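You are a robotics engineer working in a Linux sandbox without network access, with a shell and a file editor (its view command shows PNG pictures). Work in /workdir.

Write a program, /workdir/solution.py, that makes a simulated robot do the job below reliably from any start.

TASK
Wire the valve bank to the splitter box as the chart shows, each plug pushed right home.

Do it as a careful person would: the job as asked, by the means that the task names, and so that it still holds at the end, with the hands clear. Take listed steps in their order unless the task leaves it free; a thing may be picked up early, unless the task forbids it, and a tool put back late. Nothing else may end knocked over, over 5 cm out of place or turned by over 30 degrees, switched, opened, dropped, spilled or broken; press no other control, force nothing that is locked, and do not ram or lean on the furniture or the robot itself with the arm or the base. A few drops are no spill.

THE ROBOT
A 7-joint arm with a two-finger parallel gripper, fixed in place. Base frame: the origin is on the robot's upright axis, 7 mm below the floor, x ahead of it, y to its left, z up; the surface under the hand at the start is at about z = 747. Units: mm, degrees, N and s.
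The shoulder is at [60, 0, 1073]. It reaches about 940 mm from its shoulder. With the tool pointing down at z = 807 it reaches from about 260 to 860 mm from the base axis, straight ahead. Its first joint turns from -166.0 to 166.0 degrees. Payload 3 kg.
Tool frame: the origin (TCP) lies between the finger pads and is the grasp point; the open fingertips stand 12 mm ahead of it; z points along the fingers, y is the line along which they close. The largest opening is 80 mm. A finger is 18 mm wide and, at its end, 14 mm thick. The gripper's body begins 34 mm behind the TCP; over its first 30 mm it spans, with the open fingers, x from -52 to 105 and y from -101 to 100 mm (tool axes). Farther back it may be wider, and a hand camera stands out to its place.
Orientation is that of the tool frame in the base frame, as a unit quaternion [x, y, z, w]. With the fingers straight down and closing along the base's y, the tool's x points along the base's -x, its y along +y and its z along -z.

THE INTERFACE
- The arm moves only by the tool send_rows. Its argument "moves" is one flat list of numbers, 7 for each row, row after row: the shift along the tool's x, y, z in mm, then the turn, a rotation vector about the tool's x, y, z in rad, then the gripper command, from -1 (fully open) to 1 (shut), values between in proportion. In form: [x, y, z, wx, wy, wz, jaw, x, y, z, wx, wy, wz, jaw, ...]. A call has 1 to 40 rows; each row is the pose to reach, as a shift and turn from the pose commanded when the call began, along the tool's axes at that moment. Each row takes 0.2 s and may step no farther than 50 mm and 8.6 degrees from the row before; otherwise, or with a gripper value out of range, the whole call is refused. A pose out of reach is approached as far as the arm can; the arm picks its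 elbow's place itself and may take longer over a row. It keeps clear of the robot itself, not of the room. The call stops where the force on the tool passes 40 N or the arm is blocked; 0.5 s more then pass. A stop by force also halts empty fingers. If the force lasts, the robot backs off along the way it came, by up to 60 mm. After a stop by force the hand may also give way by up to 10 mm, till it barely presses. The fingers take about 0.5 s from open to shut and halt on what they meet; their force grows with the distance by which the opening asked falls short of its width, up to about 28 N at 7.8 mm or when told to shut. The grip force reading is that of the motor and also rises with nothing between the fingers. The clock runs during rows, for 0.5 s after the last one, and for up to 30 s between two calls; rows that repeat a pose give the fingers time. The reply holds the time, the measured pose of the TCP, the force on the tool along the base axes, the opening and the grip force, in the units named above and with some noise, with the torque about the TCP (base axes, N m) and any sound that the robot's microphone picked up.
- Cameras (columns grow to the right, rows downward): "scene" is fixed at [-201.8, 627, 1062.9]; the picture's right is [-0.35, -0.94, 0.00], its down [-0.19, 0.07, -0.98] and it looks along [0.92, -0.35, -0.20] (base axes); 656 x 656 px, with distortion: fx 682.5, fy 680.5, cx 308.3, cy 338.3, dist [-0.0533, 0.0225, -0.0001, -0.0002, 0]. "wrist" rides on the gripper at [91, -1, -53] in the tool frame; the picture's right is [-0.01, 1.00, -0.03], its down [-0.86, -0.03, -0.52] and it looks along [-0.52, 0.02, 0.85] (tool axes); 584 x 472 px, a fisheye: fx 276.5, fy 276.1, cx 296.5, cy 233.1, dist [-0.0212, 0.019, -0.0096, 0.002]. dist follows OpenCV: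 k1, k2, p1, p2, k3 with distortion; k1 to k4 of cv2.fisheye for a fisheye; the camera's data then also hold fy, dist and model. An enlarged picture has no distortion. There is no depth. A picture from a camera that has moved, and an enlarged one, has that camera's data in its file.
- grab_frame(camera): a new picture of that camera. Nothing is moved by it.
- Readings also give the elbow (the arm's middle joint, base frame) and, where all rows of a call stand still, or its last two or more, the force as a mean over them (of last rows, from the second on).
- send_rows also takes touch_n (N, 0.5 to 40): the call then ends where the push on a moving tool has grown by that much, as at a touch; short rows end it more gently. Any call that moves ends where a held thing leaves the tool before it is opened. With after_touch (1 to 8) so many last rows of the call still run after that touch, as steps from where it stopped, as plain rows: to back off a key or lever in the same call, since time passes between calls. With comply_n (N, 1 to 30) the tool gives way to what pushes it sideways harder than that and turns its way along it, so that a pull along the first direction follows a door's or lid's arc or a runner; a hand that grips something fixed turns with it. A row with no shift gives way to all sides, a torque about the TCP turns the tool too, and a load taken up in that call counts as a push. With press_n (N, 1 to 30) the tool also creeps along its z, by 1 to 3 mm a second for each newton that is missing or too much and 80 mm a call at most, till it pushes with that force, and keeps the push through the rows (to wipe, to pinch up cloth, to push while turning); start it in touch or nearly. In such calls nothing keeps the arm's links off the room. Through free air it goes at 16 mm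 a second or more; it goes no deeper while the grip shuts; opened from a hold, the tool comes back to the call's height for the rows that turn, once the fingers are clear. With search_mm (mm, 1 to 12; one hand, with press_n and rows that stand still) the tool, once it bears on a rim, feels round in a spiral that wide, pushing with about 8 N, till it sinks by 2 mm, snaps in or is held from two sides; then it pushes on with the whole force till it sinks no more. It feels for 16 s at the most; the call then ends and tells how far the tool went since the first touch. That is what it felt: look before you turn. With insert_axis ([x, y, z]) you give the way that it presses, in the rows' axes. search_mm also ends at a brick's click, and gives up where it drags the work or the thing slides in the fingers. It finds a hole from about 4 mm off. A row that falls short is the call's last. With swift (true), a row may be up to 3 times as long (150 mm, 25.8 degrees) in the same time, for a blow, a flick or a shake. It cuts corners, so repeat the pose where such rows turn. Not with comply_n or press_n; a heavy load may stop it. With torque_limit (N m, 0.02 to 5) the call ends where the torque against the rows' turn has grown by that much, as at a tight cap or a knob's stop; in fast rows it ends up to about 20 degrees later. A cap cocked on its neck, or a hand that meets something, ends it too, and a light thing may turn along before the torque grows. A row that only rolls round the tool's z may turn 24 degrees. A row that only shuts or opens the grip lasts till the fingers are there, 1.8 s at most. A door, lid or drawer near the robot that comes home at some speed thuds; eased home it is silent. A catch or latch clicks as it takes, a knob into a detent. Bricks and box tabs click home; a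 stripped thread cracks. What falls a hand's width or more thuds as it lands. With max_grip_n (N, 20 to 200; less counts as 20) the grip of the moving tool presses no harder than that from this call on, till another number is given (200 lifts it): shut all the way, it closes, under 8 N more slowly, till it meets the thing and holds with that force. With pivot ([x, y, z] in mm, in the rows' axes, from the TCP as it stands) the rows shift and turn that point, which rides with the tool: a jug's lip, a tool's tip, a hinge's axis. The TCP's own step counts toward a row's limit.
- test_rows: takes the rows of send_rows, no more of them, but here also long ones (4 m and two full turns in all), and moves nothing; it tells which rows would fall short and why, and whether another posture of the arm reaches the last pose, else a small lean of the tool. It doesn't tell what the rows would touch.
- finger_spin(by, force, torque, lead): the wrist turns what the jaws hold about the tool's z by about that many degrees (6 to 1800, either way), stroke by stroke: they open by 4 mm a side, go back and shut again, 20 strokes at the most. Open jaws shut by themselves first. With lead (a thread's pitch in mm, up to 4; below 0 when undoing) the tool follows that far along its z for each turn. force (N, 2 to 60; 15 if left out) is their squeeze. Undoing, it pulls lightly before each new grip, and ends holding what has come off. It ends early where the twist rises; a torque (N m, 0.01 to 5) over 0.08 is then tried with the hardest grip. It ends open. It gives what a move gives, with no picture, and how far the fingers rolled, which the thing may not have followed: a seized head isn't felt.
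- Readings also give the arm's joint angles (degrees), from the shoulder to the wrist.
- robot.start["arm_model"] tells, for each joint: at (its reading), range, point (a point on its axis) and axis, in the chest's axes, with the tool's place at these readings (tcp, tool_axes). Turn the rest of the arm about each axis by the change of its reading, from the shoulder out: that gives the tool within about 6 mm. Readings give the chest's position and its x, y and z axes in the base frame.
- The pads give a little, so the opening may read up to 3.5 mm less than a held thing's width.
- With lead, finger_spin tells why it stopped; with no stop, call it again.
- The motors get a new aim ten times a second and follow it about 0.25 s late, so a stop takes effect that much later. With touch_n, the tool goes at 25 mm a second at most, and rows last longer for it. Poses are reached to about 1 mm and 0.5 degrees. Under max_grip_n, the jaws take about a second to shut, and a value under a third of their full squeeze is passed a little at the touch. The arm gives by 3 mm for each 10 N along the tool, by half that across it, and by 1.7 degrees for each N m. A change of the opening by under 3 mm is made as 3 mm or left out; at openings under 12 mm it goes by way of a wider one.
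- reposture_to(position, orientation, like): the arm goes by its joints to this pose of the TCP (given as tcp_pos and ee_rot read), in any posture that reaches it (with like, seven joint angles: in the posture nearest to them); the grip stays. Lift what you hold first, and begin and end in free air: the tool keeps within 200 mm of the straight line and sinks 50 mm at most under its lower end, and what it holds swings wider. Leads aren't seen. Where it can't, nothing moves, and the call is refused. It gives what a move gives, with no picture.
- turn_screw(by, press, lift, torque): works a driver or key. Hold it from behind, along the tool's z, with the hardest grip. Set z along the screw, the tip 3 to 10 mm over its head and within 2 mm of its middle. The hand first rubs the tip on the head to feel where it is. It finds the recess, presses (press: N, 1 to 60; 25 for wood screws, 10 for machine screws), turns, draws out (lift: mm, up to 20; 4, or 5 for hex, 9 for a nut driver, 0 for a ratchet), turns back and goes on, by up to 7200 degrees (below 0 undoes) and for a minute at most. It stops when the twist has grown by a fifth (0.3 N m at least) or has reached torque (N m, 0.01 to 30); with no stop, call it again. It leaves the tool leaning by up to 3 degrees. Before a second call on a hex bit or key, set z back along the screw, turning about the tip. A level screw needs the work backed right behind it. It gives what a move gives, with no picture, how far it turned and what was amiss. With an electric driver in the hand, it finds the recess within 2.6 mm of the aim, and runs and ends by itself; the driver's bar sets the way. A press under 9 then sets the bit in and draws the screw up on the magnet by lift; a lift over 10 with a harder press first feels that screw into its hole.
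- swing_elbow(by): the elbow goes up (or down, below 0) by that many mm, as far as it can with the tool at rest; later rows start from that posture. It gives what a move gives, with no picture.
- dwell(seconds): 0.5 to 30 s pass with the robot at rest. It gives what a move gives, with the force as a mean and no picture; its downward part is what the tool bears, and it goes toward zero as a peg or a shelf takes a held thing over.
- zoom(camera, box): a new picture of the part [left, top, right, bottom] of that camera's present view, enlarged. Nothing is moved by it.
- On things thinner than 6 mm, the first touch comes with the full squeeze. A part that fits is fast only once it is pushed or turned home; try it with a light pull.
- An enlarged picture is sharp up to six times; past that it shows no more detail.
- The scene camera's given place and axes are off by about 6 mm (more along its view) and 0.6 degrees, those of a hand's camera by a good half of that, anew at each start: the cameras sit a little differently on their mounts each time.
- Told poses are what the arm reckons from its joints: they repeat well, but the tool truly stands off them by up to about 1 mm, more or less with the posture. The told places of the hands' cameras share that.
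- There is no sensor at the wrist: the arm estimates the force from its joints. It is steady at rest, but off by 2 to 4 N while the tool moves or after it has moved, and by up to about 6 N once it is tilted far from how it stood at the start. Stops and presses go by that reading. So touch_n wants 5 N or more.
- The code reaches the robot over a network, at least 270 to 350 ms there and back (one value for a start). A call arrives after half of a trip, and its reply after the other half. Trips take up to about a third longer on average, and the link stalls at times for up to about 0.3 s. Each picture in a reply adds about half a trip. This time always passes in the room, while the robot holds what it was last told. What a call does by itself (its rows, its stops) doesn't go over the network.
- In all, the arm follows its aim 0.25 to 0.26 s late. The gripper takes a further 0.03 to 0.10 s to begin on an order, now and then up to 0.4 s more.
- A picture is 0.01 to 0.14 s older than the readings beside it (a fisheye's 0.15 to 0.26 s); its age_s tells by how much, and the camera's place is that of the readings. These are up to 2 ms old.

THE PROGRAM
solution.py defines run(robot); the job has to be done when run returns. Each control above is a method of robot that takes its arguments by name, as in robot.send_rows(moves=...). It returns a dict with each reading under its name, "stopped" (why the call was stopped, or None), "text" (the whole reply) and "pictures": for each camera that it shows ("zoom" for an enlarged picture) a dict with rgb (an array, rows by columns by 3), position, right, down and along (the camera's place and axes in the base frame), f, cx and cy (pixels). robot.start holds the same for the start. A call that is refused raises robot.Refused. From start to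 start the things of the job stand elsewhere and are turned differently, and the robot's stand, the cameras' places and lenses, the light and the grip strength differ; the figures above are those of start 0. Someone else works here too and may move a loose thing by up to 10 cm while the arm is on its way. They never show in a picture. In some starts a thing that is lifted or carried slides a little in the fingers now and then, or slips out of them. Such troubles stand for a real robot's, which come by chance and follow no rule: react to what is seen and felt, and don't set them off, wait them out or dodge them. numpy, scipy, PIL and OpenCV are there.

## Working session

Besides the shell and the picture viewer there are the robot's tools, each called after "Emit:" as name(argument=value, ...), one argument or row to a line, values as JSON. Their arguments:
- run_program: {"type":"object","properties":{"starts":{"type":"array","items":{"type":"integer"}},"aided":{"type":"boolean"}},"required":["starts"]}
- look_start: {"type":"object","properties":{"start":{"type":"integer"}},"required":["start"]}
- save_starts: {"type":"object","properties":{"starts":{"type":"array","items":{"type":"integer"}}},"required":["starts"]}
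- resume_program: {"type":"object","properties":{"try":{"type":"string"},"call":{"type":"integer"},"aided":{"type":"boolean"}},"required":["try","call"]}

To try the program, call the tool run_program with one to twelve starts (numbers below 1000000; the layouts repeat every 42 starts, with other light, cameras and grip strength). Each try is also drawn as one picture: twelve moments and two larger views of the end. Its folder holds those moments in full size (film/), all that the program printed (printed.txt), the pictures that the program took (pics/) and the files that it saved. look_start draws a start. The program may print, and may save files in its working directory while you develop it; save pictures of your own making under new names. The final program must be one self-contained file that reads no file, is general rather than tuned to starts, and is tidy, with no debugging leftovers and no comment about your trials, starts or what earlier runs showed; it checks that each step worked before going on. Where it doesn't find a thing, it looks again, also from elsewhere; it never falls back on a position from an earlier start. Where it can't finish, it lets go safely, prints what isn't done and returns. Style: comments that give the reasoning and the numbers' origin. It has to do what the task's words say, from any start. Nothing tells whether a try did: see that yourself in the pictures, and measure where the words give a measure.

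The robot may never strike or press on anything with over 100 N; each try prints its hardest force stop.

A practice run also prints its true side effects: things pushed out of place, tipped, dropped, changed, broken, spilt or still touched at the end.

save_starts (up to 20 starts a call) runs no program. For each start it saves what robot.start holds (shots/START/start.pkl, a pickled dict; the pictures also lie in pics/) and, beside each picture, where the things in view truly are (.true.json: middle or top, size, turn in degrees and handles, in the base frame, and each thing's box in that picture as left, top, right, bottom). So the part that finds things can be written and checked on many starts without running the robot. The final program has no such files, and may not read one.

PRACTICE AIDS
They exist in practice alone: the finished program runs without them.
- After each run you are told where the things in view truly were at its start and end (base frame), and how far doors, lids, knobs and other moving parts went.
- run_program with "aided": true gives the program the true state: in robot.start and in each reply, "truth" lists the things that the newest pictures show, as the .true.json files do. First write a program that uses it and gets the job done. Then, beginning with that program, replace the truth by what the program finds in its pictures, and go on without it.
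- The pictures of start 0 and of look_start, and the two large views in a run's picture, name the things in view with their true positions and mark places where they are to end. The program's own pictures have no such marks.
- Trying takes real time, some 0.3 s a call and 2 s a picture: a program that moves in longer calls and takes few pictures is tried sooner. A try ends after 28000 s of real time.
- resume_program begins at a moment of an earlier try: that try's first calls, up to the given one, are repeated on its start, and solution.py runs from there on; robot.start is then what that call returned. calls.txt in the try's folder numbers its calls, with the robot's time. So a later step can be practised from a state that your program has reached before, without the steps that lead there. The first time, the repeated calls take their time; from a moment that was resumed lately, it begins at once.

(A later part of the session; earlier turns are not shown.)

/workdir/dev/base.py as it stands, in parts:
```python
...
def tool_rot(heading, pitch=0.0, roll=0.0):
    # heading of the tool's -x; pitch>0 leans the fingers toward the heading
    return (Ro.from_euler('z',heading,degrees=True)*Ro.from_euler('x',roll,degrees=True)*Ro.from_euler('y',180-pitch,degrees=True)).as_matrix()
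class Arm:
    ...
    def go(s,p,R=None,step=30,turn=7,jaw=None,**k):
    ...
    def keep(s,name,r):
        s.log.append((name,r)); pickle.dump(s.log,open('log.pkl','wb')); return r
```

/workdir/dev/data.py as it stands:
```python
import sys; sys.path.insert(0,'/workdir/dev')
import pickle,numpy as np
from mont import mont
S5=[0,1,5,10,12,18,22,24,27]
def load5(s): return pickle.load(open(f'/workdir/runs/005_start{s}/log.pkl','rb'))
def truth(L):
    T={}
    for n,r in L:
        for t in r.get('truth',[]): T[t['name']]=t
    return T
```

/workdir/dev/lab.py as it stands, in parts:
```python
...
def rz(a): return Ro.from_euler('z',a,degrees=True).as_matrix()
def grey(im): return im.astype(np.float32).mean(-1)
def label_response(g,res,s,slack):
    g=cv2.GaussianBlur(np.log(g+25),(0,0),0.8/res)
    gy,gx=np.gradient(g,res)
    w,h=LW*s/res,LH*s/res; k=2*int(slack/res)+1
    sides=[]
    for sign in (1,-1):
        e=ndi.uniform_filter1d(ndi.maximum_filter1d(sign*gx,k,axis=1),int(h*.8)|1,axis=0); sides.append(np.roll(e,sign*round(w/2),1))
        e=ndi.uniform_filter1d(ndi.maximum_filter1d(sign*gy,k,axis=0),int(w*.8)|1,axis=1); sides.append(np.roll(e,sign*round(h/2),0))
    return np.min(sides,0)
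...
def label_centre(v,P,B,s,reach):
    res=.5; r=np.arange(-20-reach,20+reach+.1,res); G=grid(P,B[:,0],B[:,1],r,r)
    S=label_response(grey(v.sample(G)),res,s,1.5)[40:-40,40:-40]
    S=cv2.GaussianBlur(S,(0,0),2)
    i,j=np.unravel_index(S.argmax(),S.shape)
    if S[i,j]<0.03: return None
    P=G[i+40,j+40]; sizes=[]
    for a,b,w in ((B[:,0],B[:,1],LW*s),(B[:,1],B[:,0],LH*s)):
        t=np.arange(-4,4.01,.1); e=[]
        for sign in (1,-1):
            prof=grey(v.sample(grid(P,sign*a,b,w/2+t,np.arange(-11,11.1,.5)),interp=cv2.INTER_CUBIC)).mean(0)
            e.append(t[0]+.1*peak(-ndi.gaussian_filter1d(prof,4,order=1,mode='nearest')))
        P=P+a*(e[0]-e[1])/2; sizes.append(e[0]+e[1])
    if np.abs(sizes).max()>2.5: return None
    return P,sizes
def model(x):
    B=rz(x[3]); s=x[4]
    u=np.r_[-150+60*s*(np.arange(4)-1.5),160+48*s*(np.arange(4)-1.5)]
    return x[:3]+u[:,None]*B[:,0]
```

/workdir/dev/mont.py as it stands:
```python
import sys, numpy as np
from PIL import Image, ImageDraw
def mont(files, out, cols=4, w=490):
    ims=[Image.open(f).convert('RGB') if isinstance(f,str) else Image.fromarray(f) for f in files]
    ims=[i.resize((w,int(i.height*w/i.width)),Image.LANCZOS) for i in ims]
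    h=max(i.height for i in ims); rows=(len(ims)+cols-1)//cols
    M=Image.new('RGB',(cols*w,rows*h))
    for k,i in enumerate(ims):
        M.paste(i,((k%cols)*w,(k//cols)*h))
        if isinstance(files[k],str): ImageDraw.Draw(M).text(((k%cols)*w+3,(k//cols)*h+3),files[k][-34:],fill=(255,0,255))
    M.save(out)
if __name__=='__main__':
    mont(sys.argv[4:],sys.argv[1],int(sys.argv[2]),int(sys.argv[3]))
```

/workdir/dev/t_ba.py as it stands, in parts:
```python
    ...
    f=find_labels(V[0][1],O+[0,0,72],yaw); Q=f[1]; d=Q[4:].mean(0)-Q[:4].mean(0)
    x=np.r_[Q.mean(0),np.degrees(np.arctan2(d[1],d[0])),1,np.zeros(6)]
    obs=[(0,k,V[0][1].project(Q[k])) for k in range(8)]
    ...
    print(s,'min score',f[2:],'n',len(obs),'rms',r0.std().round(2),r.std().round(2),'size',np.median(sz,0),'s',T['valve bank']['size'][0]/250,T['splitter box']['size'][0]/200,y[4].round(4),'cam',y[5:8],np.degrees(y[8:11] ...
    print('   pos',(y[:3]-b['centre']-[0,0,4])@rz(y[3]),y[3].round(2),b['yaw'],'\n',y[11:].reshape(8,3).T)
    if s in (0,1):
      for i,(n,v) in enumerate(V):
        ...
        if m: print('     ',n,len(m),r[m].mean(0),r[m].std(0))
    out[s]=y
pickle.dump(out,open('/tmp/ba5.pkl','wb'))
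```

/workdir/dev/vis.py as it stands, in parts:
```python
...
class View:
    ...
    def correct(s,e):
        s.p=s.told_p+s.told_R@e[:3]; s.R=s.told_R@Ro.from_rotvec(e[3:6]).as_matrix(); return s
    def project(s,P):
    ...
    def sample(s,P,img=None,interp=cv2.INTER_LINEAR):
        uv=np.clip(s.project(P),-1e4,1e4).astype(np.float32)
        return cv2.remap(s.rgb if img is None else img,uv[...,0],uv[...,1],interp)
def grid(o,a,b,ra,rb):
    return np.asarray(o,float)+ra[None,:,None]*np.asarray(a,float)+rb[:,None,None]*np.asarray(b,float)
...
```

View /tmp/m1.png

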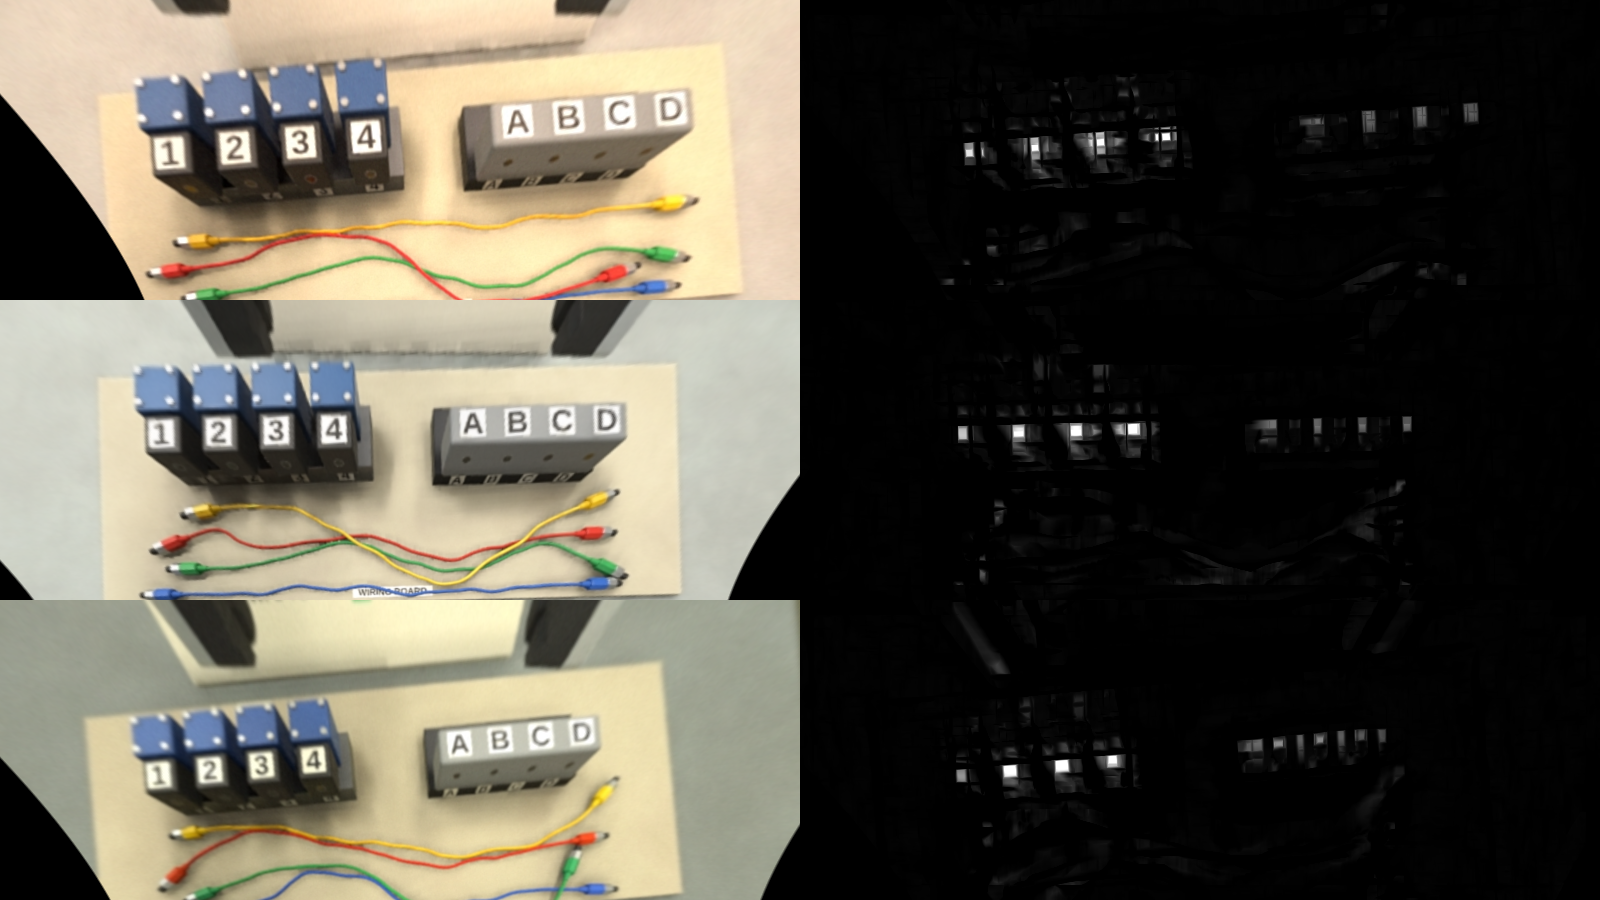

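```bash
cd /workdir/dev; python3 - <<'E'
import re
t=open('lab.py').read()
a=t.index('def label_response'); b=t.index('    rows=[]')
t=t[:a]+'''def label_blobs(v,G,res):
    g=grey(v.sample(G,interp=cv2.INTER_CUBIC)); found=[]
    for level in range(60,250,8):
        m=(g>level).astype(np.uint8)
        cs,hier=cv2.findContours(m,cv2.RETR_CCOMP,cv2.CHAIN_APPROX_SIMPLE)
        for c,h in zip(cs,hier[0] if cs else []):
            if h[3]>=0 or len(c)<4: continue
            (x,y),size,_=cv2.minAreaRect(c)
            if min(size)*res<20 or max(size)*res>37: continue
            hull=cv2.convexHull(c)
            if cv2.contourArea(hull)<0.87*size[0]*size[1]: continue
            k=int(9/res); ink=1-m[max(0,int(y)-k):int(y)+k,max(0,int(x)-k):int(x)+k].mean()
            if ink>0.15: found.append(G[0,0]+x*(G[0,1]-G[0,0])+y*(G[1,0]-G[0,0]))
    out=[]; found=np.array(found)
    while len(found):
        near=np.linalg.norm(found-found[0],axis=1)<8
        out.append((np.median(found[near],0),near.sum())); found=found[~near]
    return out
def find_labels(v,O,yaw):
    B=rz(yaw); G=grid(O,B[:,0],B[:,1],np.arange(-400,400.,.5),np.arange(-150,150.,.5))
    bl=label_blobs(v,G,.5)
    P=np.array([b[0] for b in bl]); sc=np.array([b[1] for b in bl])
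'''+t[b:]
a=t.index('    S=label_response(grey(v.sample(G)),res,s,1.5)'); b=t.index('; sizes=[]')
t=t[:a]+'''    bl=[b[0] for b in label_blobs(v,G,res) if np.linalg.norm(b[0]-P)<reach]
    if not bl: return None
    P=bl[0]'''+t[b:]
t=t.replace("t=np.arange(-4,4.01,.1)","t=np.arange(-3,3.01,.1)")
open('lab.py','w').write(t)
E
sed -i 's/if s in (0,1)/if s in (1,)/' t_ba.py; time python3 t_ba.py
```

```text
0 min score (np.int64(8), 8) n 42 rms 0.92 0.22 size [-0.08 -0.47] s 0.992 0.995 0.9778 cam [-4.98  0.2   4.66] [0.34 0.05 0.3 ]
   pos [-0.24 15.14 69.32] -45.68 -46.0 
 [[-1.48 -0.67  0.34  1.58  2.06  0.68 -0.58 -1.87]
 [-0.09 -0.07  0.04  0.18 -0.05  0.07  0.08 -0.15]
 [-1.43 -1.71 -1.84 -1.8   1.68  1.66  1.61  1.81]]
1 min score (np.int64(5), 8) n 42 rms 1.15 0.29 size [-0.02 -0.36] s 1.048 1.045 1.0341 cam [ 0.11 -1.95  6.27] [-0.14  0.04  0.02]
   pos [ 0.14 14.13 73.72] -43.33 -43.0 
 [[-1.78 -0.56  0.43  1.19  2.27  0.72 -0.73 -1.48]
 [ 0.32 -0.03 -0.19  0.08 -0.33 -0.39 -0.16  0.7 ]
 [-1.9  -1.74 -1.6  -1.61  2.06  2.09  1.81  0.95]]
      over 7 [0.   0.07] [0.06 0.08]
      chart 4 [0.04 0.03] [0.04 0.15]
      v0 4 [ 0.5  -0.36] [0.05 0.19]
      v1 3 [-0.4   0.23] [0.12 0.09]
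      pv 1 [ 0.75 -0.38] [0. 0.]
      v2 4 [-0.1   0.41] [0.28 0.15]
      s0 4 [ 0.45 -0.41] [0.13 0.04]
      s1 4 [-0.44 -0.02] [0.04 0.03]
      s2 4 [-0.14  0.07] [0.07 0.12]
      over 7 [-0.04  0.03] [0.11 0.13]
5 min score (np.int64(4), 8) n 48 rms 0.9 0.36 size [0.07 0.04] s 0.952 0.95 0.9377 cam [-1.82  4.55 -2.63] [-0.14  0.51 -0.03]
   pos [ 0.57 16.15 66.25] -45.59 -45.0 
 [[-1.81 -0.56  0.4   1.31  2.09  0.87 -0.46 -1.86]
 [ 0.08 -0.17 -0.06  0.    0.3   0.05  0.17 -0.37]
 [-2.41 -1.83 -1.69 -1.53  1.38  1.82  1.74  2.53]]
10 min score (np.int64(9), 8) n 45 rms 0.95 0.3 size [-0.37 -0.67] s 0.992 0.99 0.9739 cam [-2.46  1.32  4.47] [0.17 0.03 0.05]
   pos [ 0.48 15.01 69.3 ] -96.59 -96.0 
 [[-1.4  -0.71  0.45  1.58  1.94  0.65 -0.51 -1.99]
 [-0.55  0.15  0.28  0.42 -0.21 -0.04  0.14 -0.19]
 [-1.42 -1.88 -1.9  -1.96  1.82  1.71  1.58  2.04]]
12 min score (np.int64(9), 8) n 48 rms 1.23 0.8 size [-0.17 -0.54] s 0.972 0.97 0.9567 cam [ 4.02  0.75 -3.16] [ 0.01  0.09 -0.51]
   pos [ 0.38 16.47 70.  ] -86.81 -87.0 
 [[-1.62 -0.29  0.39  1.38  1.88  0.66 -0.62 -1.8 ]
 [ 0.09 -0.4   0.18  0.23 -0.03 -0.05 -0.07  0.05]
 [-1.48 -1.14 -1.56 -1.67  1.49  1.5   1.49  1.36]]
18 min score (np.int64(10), 8) n 51 rms 0.96 0.23 size [-0.33 -0.9 ] s 1.004 1.005 0.9866 cam [ 0.77  1.57 -6.65] [-0.01  0.16 -0.29]
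   pos [ 1.26 14.92 71.45] -84.34 -84.0 
 [[-1.34 -0.43  0.46  1.59  1.83  0.5  -0.71 -1.88]
 [ 0.02 -0.07  0.01  0.09  0.   -0.07 -0.04  0.06]
 [-1.55 -1.35 -1.37 -1.48  1.24  1.54  1.54  1.42]]
22 min score (np.int64(5), 8) n 46 rms 0.89 0.15 size [-0.1  -0.45] s 1.024 1.025 1.0078 cam [-0.35  3.43 -1.5 ] [ 0.01 -0.08  0.01]
   pos [-0.54 14.85 71.62] -49.75 -50.0 
 [[-1.66 -0.38  0.61  1.64  1.99  0.66 -0.7  -2.22]
 [-0.09 -0.13  0.13  0.24 -0.21  0.08  0.02 -0.04]
 [-1.85 -1.68 -1.87 -1.83  1.7   1.65  1.82  2.06]]
24 min score (np.int64(8), 8) n 48 rms 0.81 0.21 size [-0.28 -0.76] s 0.948 0.95 0.9325 cam [-0.74 -0.27 -0.38] [-0.52  0.07  0.04]
   pos [ 0.19 16.14 66.49] -84.87 -85.0 
 [[-1.27 -0.32  0.63  1.58  1.63  0.45 -0.7  -2.03]
 [-0.04 -0.   -0.    0.01  0.06 -0.02  0.22 -0.23]
 [-1.53 -1.62 -1.43 -1.46  1.45  1.46  1.37  1.77]]
27 min score (np.int64(9), 8) n 50 rms 1.03 0.25 size [-0.39 -0.83] s 1.032 1.035 1.0173 cam [-2.64  1.65  4.04] [ 0.04 -0.04 -0.08]
   pos [ 0.56 14.45 73.66] -0.95 -1.0 
 [[-1.64 -0.46  0.54  1.58  2.04  0.68 -0.69 -2.06]
 [-0.07 -0.03  0.02  0.27 -0.17 -0.21  0.07  0.11]
 [-2.   -1.83 -1.78 -1.92  1.86  1.93  1.85  1.89]]
real	0m10.217s
user	0m10.105s
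sys	0m0.419s
```

```bash
cd /workdir/dev; python3 - <<'E'
t=open('lab.py').read()
t=t.replace("160+48*s","160+46*s").replace("return x[:3]+u[:,None]*B[:,0]","return x[:3]+np.c_[u,np.full(8,40-25*s),np.repeat([68.6*s,72*s],4)]@B.T")
open('lab.py','w').write(t)
t=open('t_ba.py').read()
t=t.replace("x=np.r_[Q.mean(0),","x=np.r_[Q.mean(0)-[0,0,70],").replace("if s in (1,)","if 0").replace("out[s]=y","out[s]=x; DEV.append(y[11:].reshape(8,3).T)").replace("out={}","out={}; DEV=[]").replace(",'\\n',y[11:].reshape(8,3).T)",",x[4].round(4))")+"print(np.mean(DEV,0))\n"
open('t_ba.py','w').write(t)
E
python3 t_ba.py; python3 - <<'E'
from data import *; from lab import *
X=pickle.load(open('/tmp/ba5.pkl','rb'))
ims=[]
for s in [18,22,1]:
    D=dict(load5(s)); x=X[s]; B=rz(x[3]); sc=x[4]; M=model(x)
    for names,k in ((['v0','v3','v2'],1),(['s0','s3','s1'],5)):
        for n in names:
            v=View(D[n]['pictures']['wrist']).correct(x[5:11])
            c=M[k]-B[:,1]*19*sc; c[2]=x[2]+50*sc
            im=v.sample(grid(c,B[:,0]*sc,-B[:,2]*sc,np.arange(-25,25,1/6),np.arange(-25,55,1/6)),interp=cv2.INTER_CUBIC)
            im=np.clip(im*2.,0,255).astype(np.uint8)
            im[::30,::30]=255,0,255; im[150,145:156]=im[145:156,150]=255,0,0
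            ims.append(im)
mont(ims,'/tmp/m1.png',6,300)
E
```

```text
0 min score (np.int64(8), 8) n 43 rms 0.27 0.25 size [-0.7  -1.16] s 0.992 0.995 0.9931 cam [-5.    0.19  4.61] [0.34 0.05 0.3 ]
   pos [-0.23 -0.07 -0.47] -45.67 -46.0 0.9936
1 min score (np.int64(5), 8) n 42 rms 0.34 0.29 size [-0.45 -0.84] s 1.048 1.045 1.0507 cam [ 0.12 -1.94  6.25] [-0.14  0.04  0.02]
   pos [ 0.12  0.38 -0.1 ] -43.35 -43.0 1.048
5 min score (np.int64(4), 8) n 49 rms 0.39 0.36 size [-0.21 -0.66] s 0.952 0.95 0.9531 cam [-1.81  4.53 -2.59] [-0.15  0.52 -0.04]
   pos [ 0.52  0.01 -0.76] -45.57 -45.0 0.9518
10 min score (np.int64(9), 8) n 45 rms 0.33 0.3 size [-0.85 -1.24] s 0.992 0.99 0.99 cam [-2.43  1.31  4.49] [0.17 0.02 0.05]
   pos [ 0.47 -0.23 -0.33] -96.6 -96.0 0.9902
12 min score (np.int64(9), 8) n 48 rms 0.82 0.79 size [-0.7  -1.12] s 0.972 0.97 0.9724 cam [ 4.04  0.72 -3.11] [ 0.01  0.09 -0.51]
   pos [0.37 0.79 1.57] -86.82 -87.0 0.9722
18 min score (np.int64(10), 8) n 51 rms 0.27 0.23 size [-0.75 -1.24] s 1.004 1.005 1.0024 cam [ 0.79  1.57 -6.66] [-0.02  0.16 -0.29]
   pos [ 1.25 -0.03  1.  ] -84.35 -84.0 1.0025
22 min score (np.int64(5), 8) n 46 rms 0.21 0.16 size [-0.55 -1.  ] s 1.024 1.025 1.0245 cam [-0.32  3.43 -1.49] [ 0.01 -0.08  0.01]
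   pos [-0.56  0.47 -0.42] -49.76 -50.0 1.0245
24 min score (np.int64(8), 8) n 48 rms 0.25 0.21 size [-0.56 -1.18] s 0.948 0.95 0.9477 cam [-0.71 -0.27 -0.37] [-0.52  0.07  0.04]
   pos [ 0.17 -0.17 -0.14] -84.88 -85.0 0.9488
27 min score (np.int64(9), 8) n 50 rms 0.27 0.25 size [-0.87 -1.36] s 1.032 1.035 1.0341 cam [-2.63  1.65  4.06] [ 0.04 -0.05 -0.08]
   pos [0.56 0.31 0.95] -0.96 -1.0 1.0335
[[-0.13 -0.01  0.    0.05  0.14  0.05 -0.01 -0.09]
 [-0.04 -0.08  0.05  0.16 -0.07 -0.06  0.07 -0.03]
 [-0.08  0.02  0.   -0.01 -0.05  0.03 -0.02  0.12]]
```

View /tmp/m1.png

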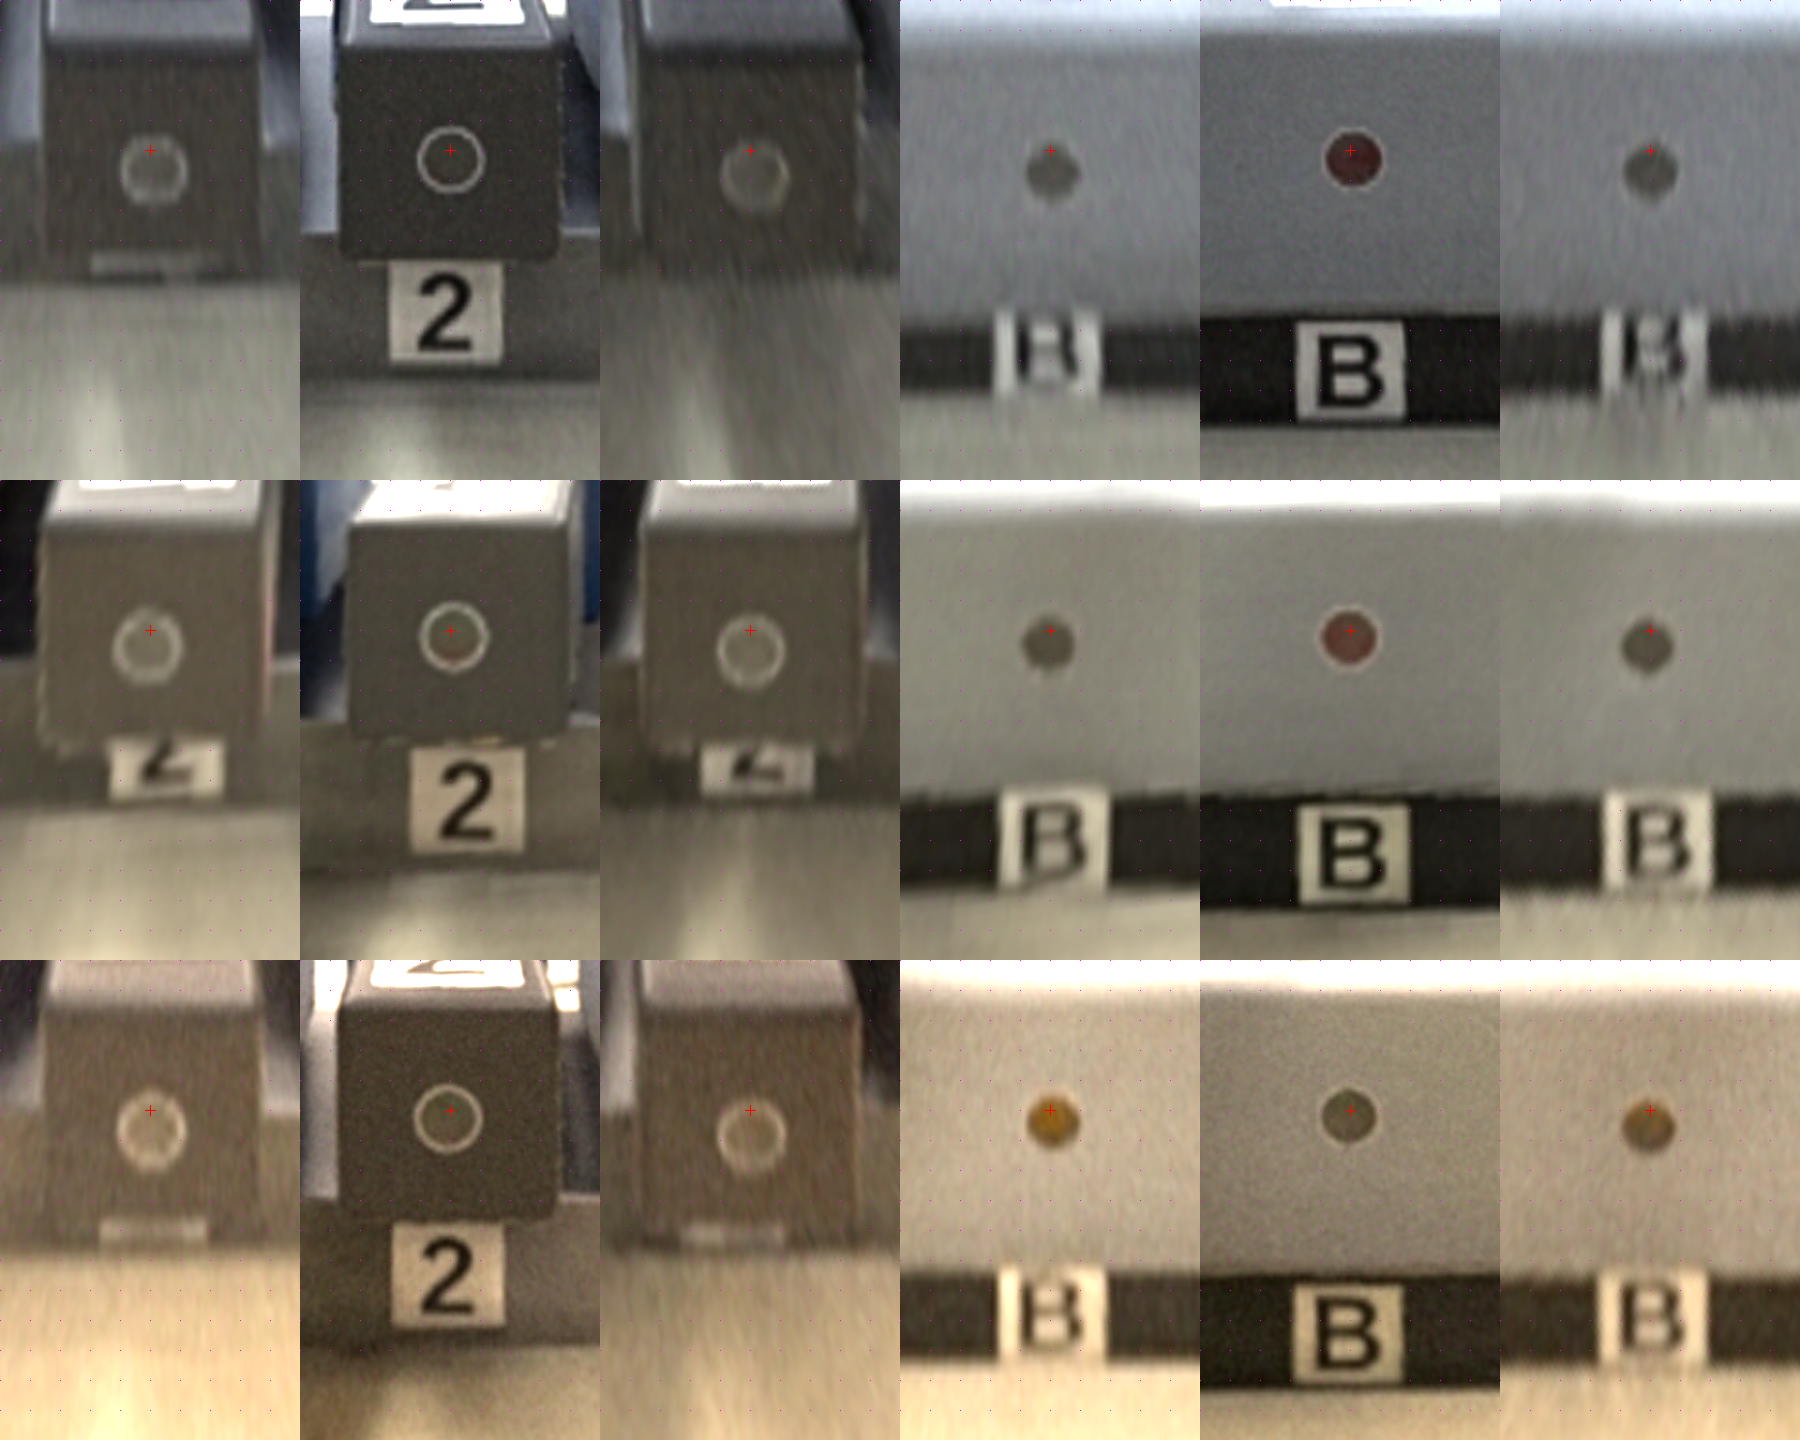

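```bash
cd /workdir; python3 -c "
import pickle;print('X27=np.array(',pickle.load(open('/tmp/ba5.pkl','rb'))[27].round(5).tolist(),')')" > /tmp/x27.py
(cat dev/base.py dev/vis.py; tail -n +2 dev/lab.py; cat /tmp/x27.py) > solution.py; cat >> solution.py <<'E'
def run(robot):
    a=Arm(robot); x=X27; B=rz(x[3]); s=x[4]; H=x[3]+90
    W=lambda u,v,z: x[:3]+B@np.array([u,v,z])
    v0=View(robot.start['pictures']['wrist']); mp=a.R.T@(v0.p-a.p); mR=a.R.T@v0.R
    def zoom(name,P,half):
        v0.p=a.p+a.R@mp; v0.R=a.R@mR; u,v=v0.project(P)
        r=robot.zoom(camera='wrist',box=[int(u-half),int(v-half),int(u+half),int(min(v+half,472))]); r['move']=a.r; a.keep(name,r)
        print(name,[(t['centre'],t['yaw'],t['tilt']) for t in r['truth'] if t['name']=='green plug'])
    def shot(name):
        r=robot.grab_frame(camera='wrist'); r['move']=a.r; a.keep(name,r)
    def extra(r): print('   |',[l for l in r['text'].split('\n') if not l.startswith(('time_s','tcp_pos','ee_rot','ft_force','joint','elbow','chest','gripper_width'))])
    S=model(x)-B[:,1]*18*s; S[:,2]=x[2]+49*s
    c=np.array([-61,524,x[2]+7.5*s]); h=82+90; d=rz(h)[:,0]; g=c-5.5*s*d; up=np.array([0,0,1.])
    a.go(g+up*110+d*60,tool_rot(h)); shot('above'); zoom('abovez',c,70)
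    a.go(g+up*40,tool_rot(h),jaw=-1+2*(80-28)/80); shot('pre')
    a.go(g+up*6,tool_rot(h),step=10); shot('down'); zoom('downz',a.p,60)
    extra(a.go(a.p,jaw=1)); zoom('grip',a.p,60)
    extra(a.go(a.p+up*60,step=15)); shot('lift'); zoom('liftz',a.p,60)
    n=B[:,1]; T=S[3]+up*6-n*32*s
    extra(a.go(T-n*30+up*15,tool_rot(H),step=20)); 
    extra(a.go(T-n*10,tool_rot(H),step=10)); shot('front'); zoom('frontz',a.p,60)
    for k in [-3,-1,1,3,5,7,9,11,12,13,14,15]:
        r=a.go(T+n*k,tool_rot(H)); extra(r)
        if r['stopped'] or abs(np.dot(r['ft_force'],n))>32: break
    shot('in'); zoom('inz',a.p,60)
    extra(a.go(T+n*10,tool_rot(H)))
    extra(a.go(a.p,jaw=0))
    a.go(a.p+up*60); shot('out'); zoom('outz',S[3]-n*20,50)
    a.go(S[3]+up*90+n*70,jaw=-1); shot('top'); zoom('topz',S[3]-n*20,60)
    r=a.keep('scene',robot.grab_frame(camera='scene')); u,v=View(r['pictures']['scene']).project(S[3])
    a.keep('scenez',robot.zoom(camera='scene',box=[int(u-60),int(v-50),int(u+50),int(v+60)]))
E
```

```text
(no output)
```

Emit:
run_program(
  starts=[27],
  aided=true,
)

```text
start 27: the program ran to its end; ended at 37 s after 35 calls; force stops 1, the hardest at 46 N; side effects: none; picture: runs/006_start27/film.png
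truly, at the start (base frame, mm): yellow lead middle [223.0, 587.0, 742.0]; yellow plug middle [-73.0, 591.0, 747.0], turned 89.0 degrees; yellow plug middle [518.0, 582.0, 747.0], turned -91.0 degrees; red lead middle [187.0, 553.0, 742.0]; red plug middle [-108.0, 558.0, 747.0], turned 89.0 degrees; red plug middle [482.0, 549.0, 747.0], turned -91.0 degrees; green lead middle [231.0, 530.0, 742.0]; green plug middle [-61.0, 524.0, 747.0], turned 82.0 degrees; green plug middle [524.0, 515.0, 747.0], turned -99.0 degrees; blue lead middle [191.0, 485.0, 742.0]; blue plug middle [-104.0, 490.0, 747.0], turned 89.0 degrees; blue plug middle [486.0, 481.0, 747.0], turned -91.0 degrees; valve bank middle [59.0, 670.0, 777.0], turned -1.0 degrees
truly, at the end (base frame, mm): yellow lead middle [223.0, 587.0, 742.0]; yellow plug middle [-73.0, 591.0, 747.0], turned 89.0 degrees; yellow plug middle [518.0, 582.0, 747.0], turned -91.0 degrees; red lead middle [187.0, 554.0, 742.0]; red plug middle [-108.0, 558.0, 747.0], turned 89.0 degrees; red plug middle [482.0, 549.0, 747.0], turned -91.0 degrees; green lead middle [258.0, 518.0, 753.0]; green plug middle [151.0, 603.0, 790.0], turned -1.0 degrees; green plug middle [520.0, 509.0, 747.0], turned -100.0 degrees; blue lead middle [191.0, 485.0, 742.0]; blue plug middle [-104.0, 490.0, 747.0], turned 89.0 degrees; blue plug middle [486.0, 481.0, 747.0], turned -91.0 degrees; valve bank middle [59.0, 670.0, 777.0], turned -1.0 degrees; wiring board middle [208.0, 629.0, 735.0], turned -1.0 degrees; wiring chart middle [212.0, 914.0, 859.0], turned -2.0 degrees; splitter box middle [369.0, 666.0, 776.0], turned -1.0 degrees
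17, 0.27]', 'gripper_force: 26.9']
go [150.9 582.7 796.6] -> [150.7 582.9 795.9] ang [0.24 0.08 0.27] None [-0.2, 1.0, -0.1] 14.5 20.7 []
   | ['moment: [0.18, -0.14, 0.17]', 'gripper_force: 26.7']
frontz [([150.0, 588.0, 789.0], -1.0, 90), ([520.0, 509.0, 747.0], -100.0, 90)]
go [151.  589.7 796.6] -> [151.1 589.6 796.8] ang [ 0.24  0.08 -0.21] None [-0.4, 1.4, -0.1] 14.5 22.7 []
   | ['moment: [0.12, -0.19, 0.21]', 'gripper_force: 27.2']
go [151.  591.7 796.6] -> [151.1 592.1 796.7] ang [-0.16 -0.16  0.27] None [0.5, 1.8, 0.6] 14.5 23.7 []
   | ['moment: [0.02, -0.26, 0.16]', 'gripper_force: 26.9']
go [151.  593.7 796.6] -> [150.6 592.2 796.8] ang [-0.33 -0.32 -0.38] None [0.5, -2.2, 1.7] 14.5 24.7 []
   | ['moment: [0.02, -0.3, 0.14]', 'gripper_force: 26.6']
go [151.1 595.7 796.6] -> [151.1 592.3 796.9] ang [ 0.24 -0.41  0.19] None [-3.0, -14.5, 5.4] 14.5 25.8 []
   | ['moment: [0.02, -0.29, 0.24]', 'gripper_force: 27.4']
go [151.1 597.7 796.6] -> [151.3 593.1 795.8] ang [ 0.24 -0.08  0.27] None [-3.0, -25.2, 8.0] 14.8 26.8 []
   | ['moment: [0.02, -0.33, 0.31]', 'gripper_force: 27.1']
go [151.1 599.7 796.6] -> [151.4 599.2 796.6] ang [-0.16  0.16 -0.21] stopped in row 1: the force on the tool passed its limit at 46 N (the readings are from after the stop); the commanded pose is now the measured one [1.6, 15.5, -1.0] 14.5 28.0 []
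   | ['moment: [-0.13, -0.04, 0.17]', 'gripper_force: 27.4', 'heard: snap', 'stops so far: 1, the hardest at 46 N', 'stopped in row 1: the force on the tool passed its limit at 46 N (the readings are from after the stop); the commanded pose is now the measured one']
inz [([151.0, 603.0, 790.0], -1.0, 91), ([520.0, 509.0, 747.0], -100.0, 90)]
go [151.2 602.7 796.6] -> [151.4 598.8 796.7] ang [-0.16  0.   -0.21] None [1.4, 2.1, 3.7] 14.5 30.0 []
   | ['moment: [-0.02, -0.01, 0.21]', 'gripper_force: 26.7', 'stops so far: 1, the hardest at 46 N']
go [151.4 598.8 796.7] -> [150.9 597.8 794.8] ang [ 0.32 -0.49  0.  ] None [0.7, 1.8, 0.0] 39.5 31.2 []
   | ['mean force: [0.92, 1.91, 0.91]', 'moment: [-0.11, -0.09, 0.28]', 'gripper_force: 0.1', 'stops so far: 1, the hardest at 46 N']
go [150.9 597.8 854.8] -> [150.4 597.6 854. ] ang [0. 0. 0.] None [-0.2, 0.8, -0.5] 39.5 32.4 []
outz [([151.0, 603.0, 790.0], -1.0, 91), ([520.0, 509.0, 747.0], -100.0, 90)]
go [152.7 695.8 880.6] -> [152.8 696.5 881.3] ang [ 0.08 -0.08  0.  ] None [0.0, 1.5, -0.1] 79.5 35.0 []
topz [([151.0, 603.0, 790.0], -1.0, 91), ([520.0, 509.0, 747.0], -100.0, 90)]
```

```bash
cd /workdir; head -14 runs/006_start27/printed.txt; python3 dev/mont.py /tmp/m1.png 5 400 $(ls runs/006_start27/pics/*.png | tail -n +3)
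```

```text
go [-114.8  531.6  857.8] -> [-114.5  532.1  857.6] ang [ 0.11 -0.01 -0.02] None [-0.1, 1.0, 0.5] 80.0 5.7 []
abovez [([-61.0, 524.0, 747.0], 82.0, 90), ([524.0, 515.0, 747.0], -99.0, 90)]
go [-55.4 523.2 787.8] -> [-55.9 522.7 787.8] ang [ 0.23 -0.02 -0.15] None [-0.1, 0.9, 0.9] 27.8 8.5 []
go [-55.4 523.2 753.8] -> [-55.1 524.2 753.4] ang [-0.23  0.02  0.32] None [-0.2, 0.4, 0.5] 27.8 10.7 []
downz [([-61.0, 524.0, 747.0], 82.0, 90), ([524.0, 515.0, 747.0], -99.0, 90)]
go [-55.1 524.2 753.4] -> [-55.4 523.4 753.3] ang [ 0.01  0.11 -0.  ] None [-0.6, 0.6, 0.3] 14.5 12.8 []
   | ['mean force: [-0.35, 0.6, 0.37]', 'moment: [0.04, -0.27, 0.33]', 'gripper_force: 26.9']
grip [([-61.0, 524.0, 747.0], 82.0, 90), ([524.0, 515.0, 747.0], -100.0, 90)]
go [-55.4 523.4 813.3] -> [-55.2 523.  813.6] ang [0. 0. 0.] None [-0.6, 1.4, -1.1] 14.5 15.1 []
   | ['moment: [-0.02, -0.39, 0.16]', 'gripper_force: 27.2']
liftz [([-60.0, 524.0, 806.0], 82.0, 90), ([521.0, 516.0, 747.0], -100.0, 90)]
go [150.5 562.7 811.6] -> [150.6 562.  812.6] ang [-0.32  0.16 -0.29] None [0.2, 1.9, -0.3] 14.5 19.2 []
   | ['moment: [-0.11, -0.17, 0.27]', 'gripper_force: 26.9']
go [150.9 582.7 796.6] -> [150.7 582.9 795.9] ang [0.24 0.08 0.27] None [-0.2, 1.0, -0.1] 14.5 20.7 []
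```

View /tmp/m1.png

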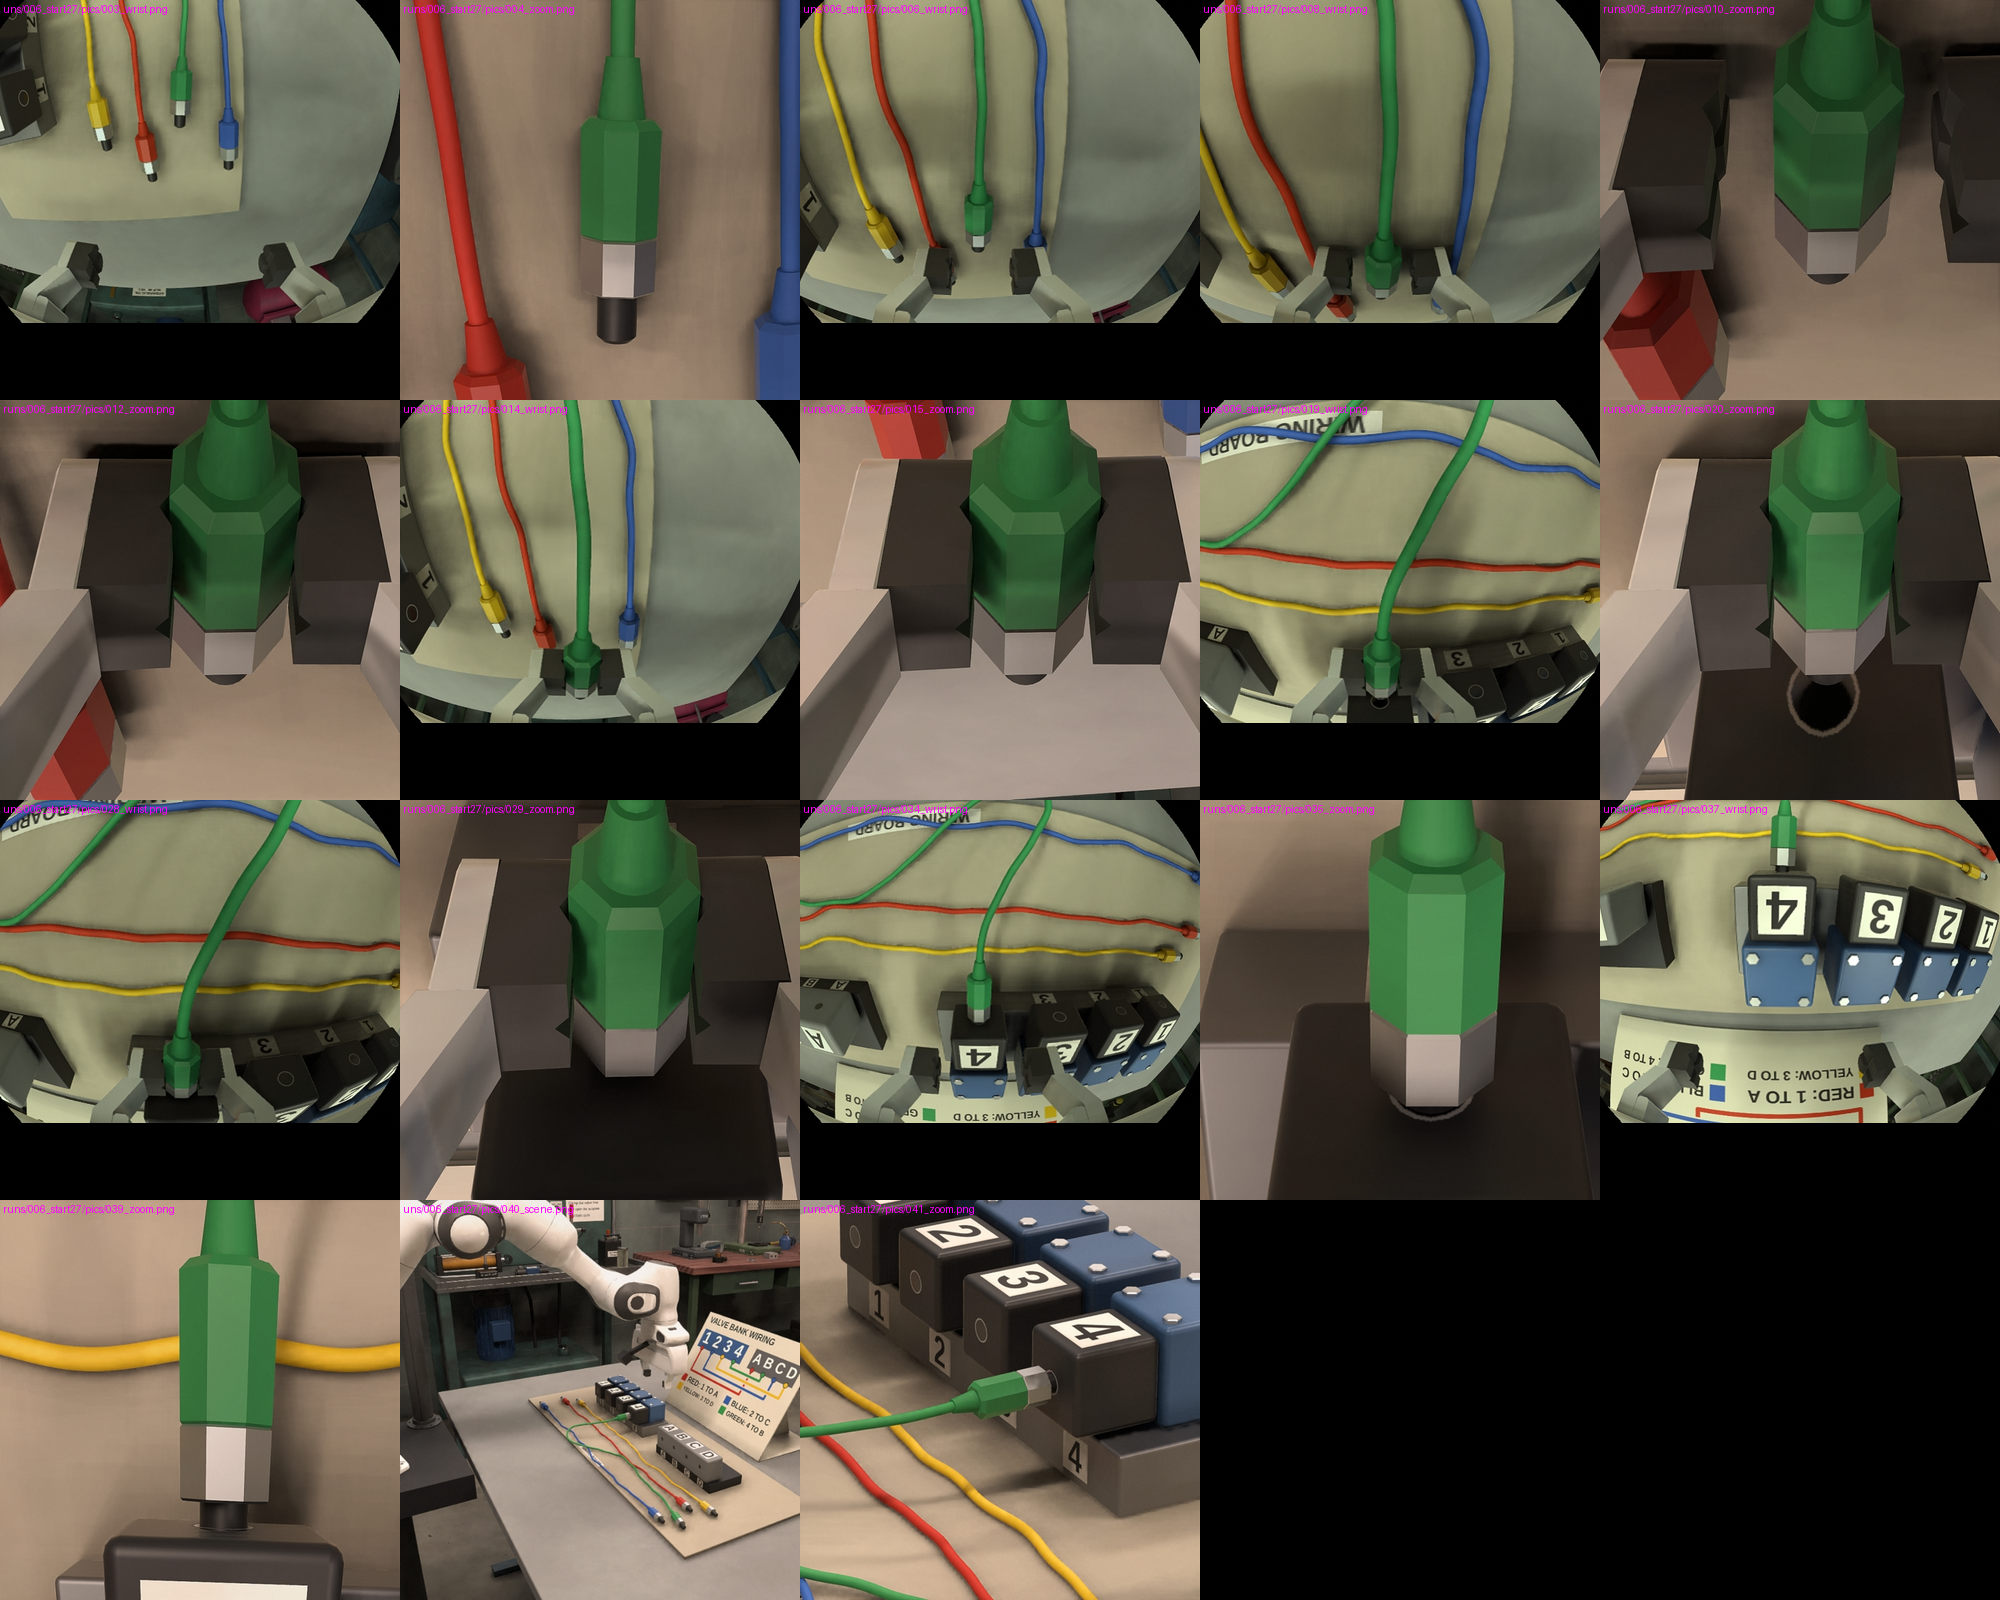

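```bash
cd /workdir/dev; cat ../runs/006_start27/calls.txt | sed -n 12,20p; python3 - <<'E'
from data import *; from lab import *
x=pickle.load(open('/tmp/ba5.pkl','rb'))[27]; s=x[4]; B=rz(x[3])
D=dict(pickle.load(open('../runs/006_start27/log.pkl','rb')))
ims=[]
def ticks(im):
    im=np.clip(im*1.5,0,255).astype(np.uint8)
    im[::20,::20]=255,0,255
    for i in range(0,im.shape[1],100): cv2.putText(im,str(i//20),(i,12),0,.4,(255,255,0)); im[:,i][::4]=255,255,0
    return im
v=View(D['abovez']['pictures']['zoom']).correct(x[5:11]); print(v.p)
c=np.array([-61,524,x[2]+7.5*s]); R=rz(172)
ims.append(ticks(v.sample(grid(c,-R[:,0]*s,R[:,1]*s,np.arange(-30,40,.05),np.arange(-10,10,.05)))))
v=View(D['topz']['pictures']['zoom']).correct(x[5:11]); S=model(x)-B[:,1]*18*s; S[:,2]=x[2]+49*s; print(v.p,S[3])
ims.append(ticks(v.sample(grid(S[3],-B[:,1]*s,-B[:,0]*s,np.arange(-10,60,.05),np.arange(-10,10,.05)))))
v=View(D['frontz']['pictures']['zoom']).correct(x[5:11]); 
ims.append(ticks(v.sample(grid(S[3],B[:,0]*s,-B[:,2]*s,np.arange(-35,35,.05),np.arange(-10,10,.05)))))
ims[-1][200,::4]=255
mont(ims,'/tmp/m1.png',1,1400)
E
```

```text
12 15.3 s grab_frame
13 15.8 s zoom
14 19.2 s send_rows
15 20.7 s send_rows
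16 21.0 s grab_frame
17 21.5 s zoom
18 22.7 s send_rows
19 23.7 s send_rows
20 24.7 s send_rows
[-31.04967906 522.29205442 904.96331098]
[153.77263898 612.66660978 928.9364472 ] [151.55923282 625.77125399 790.64556818]
```

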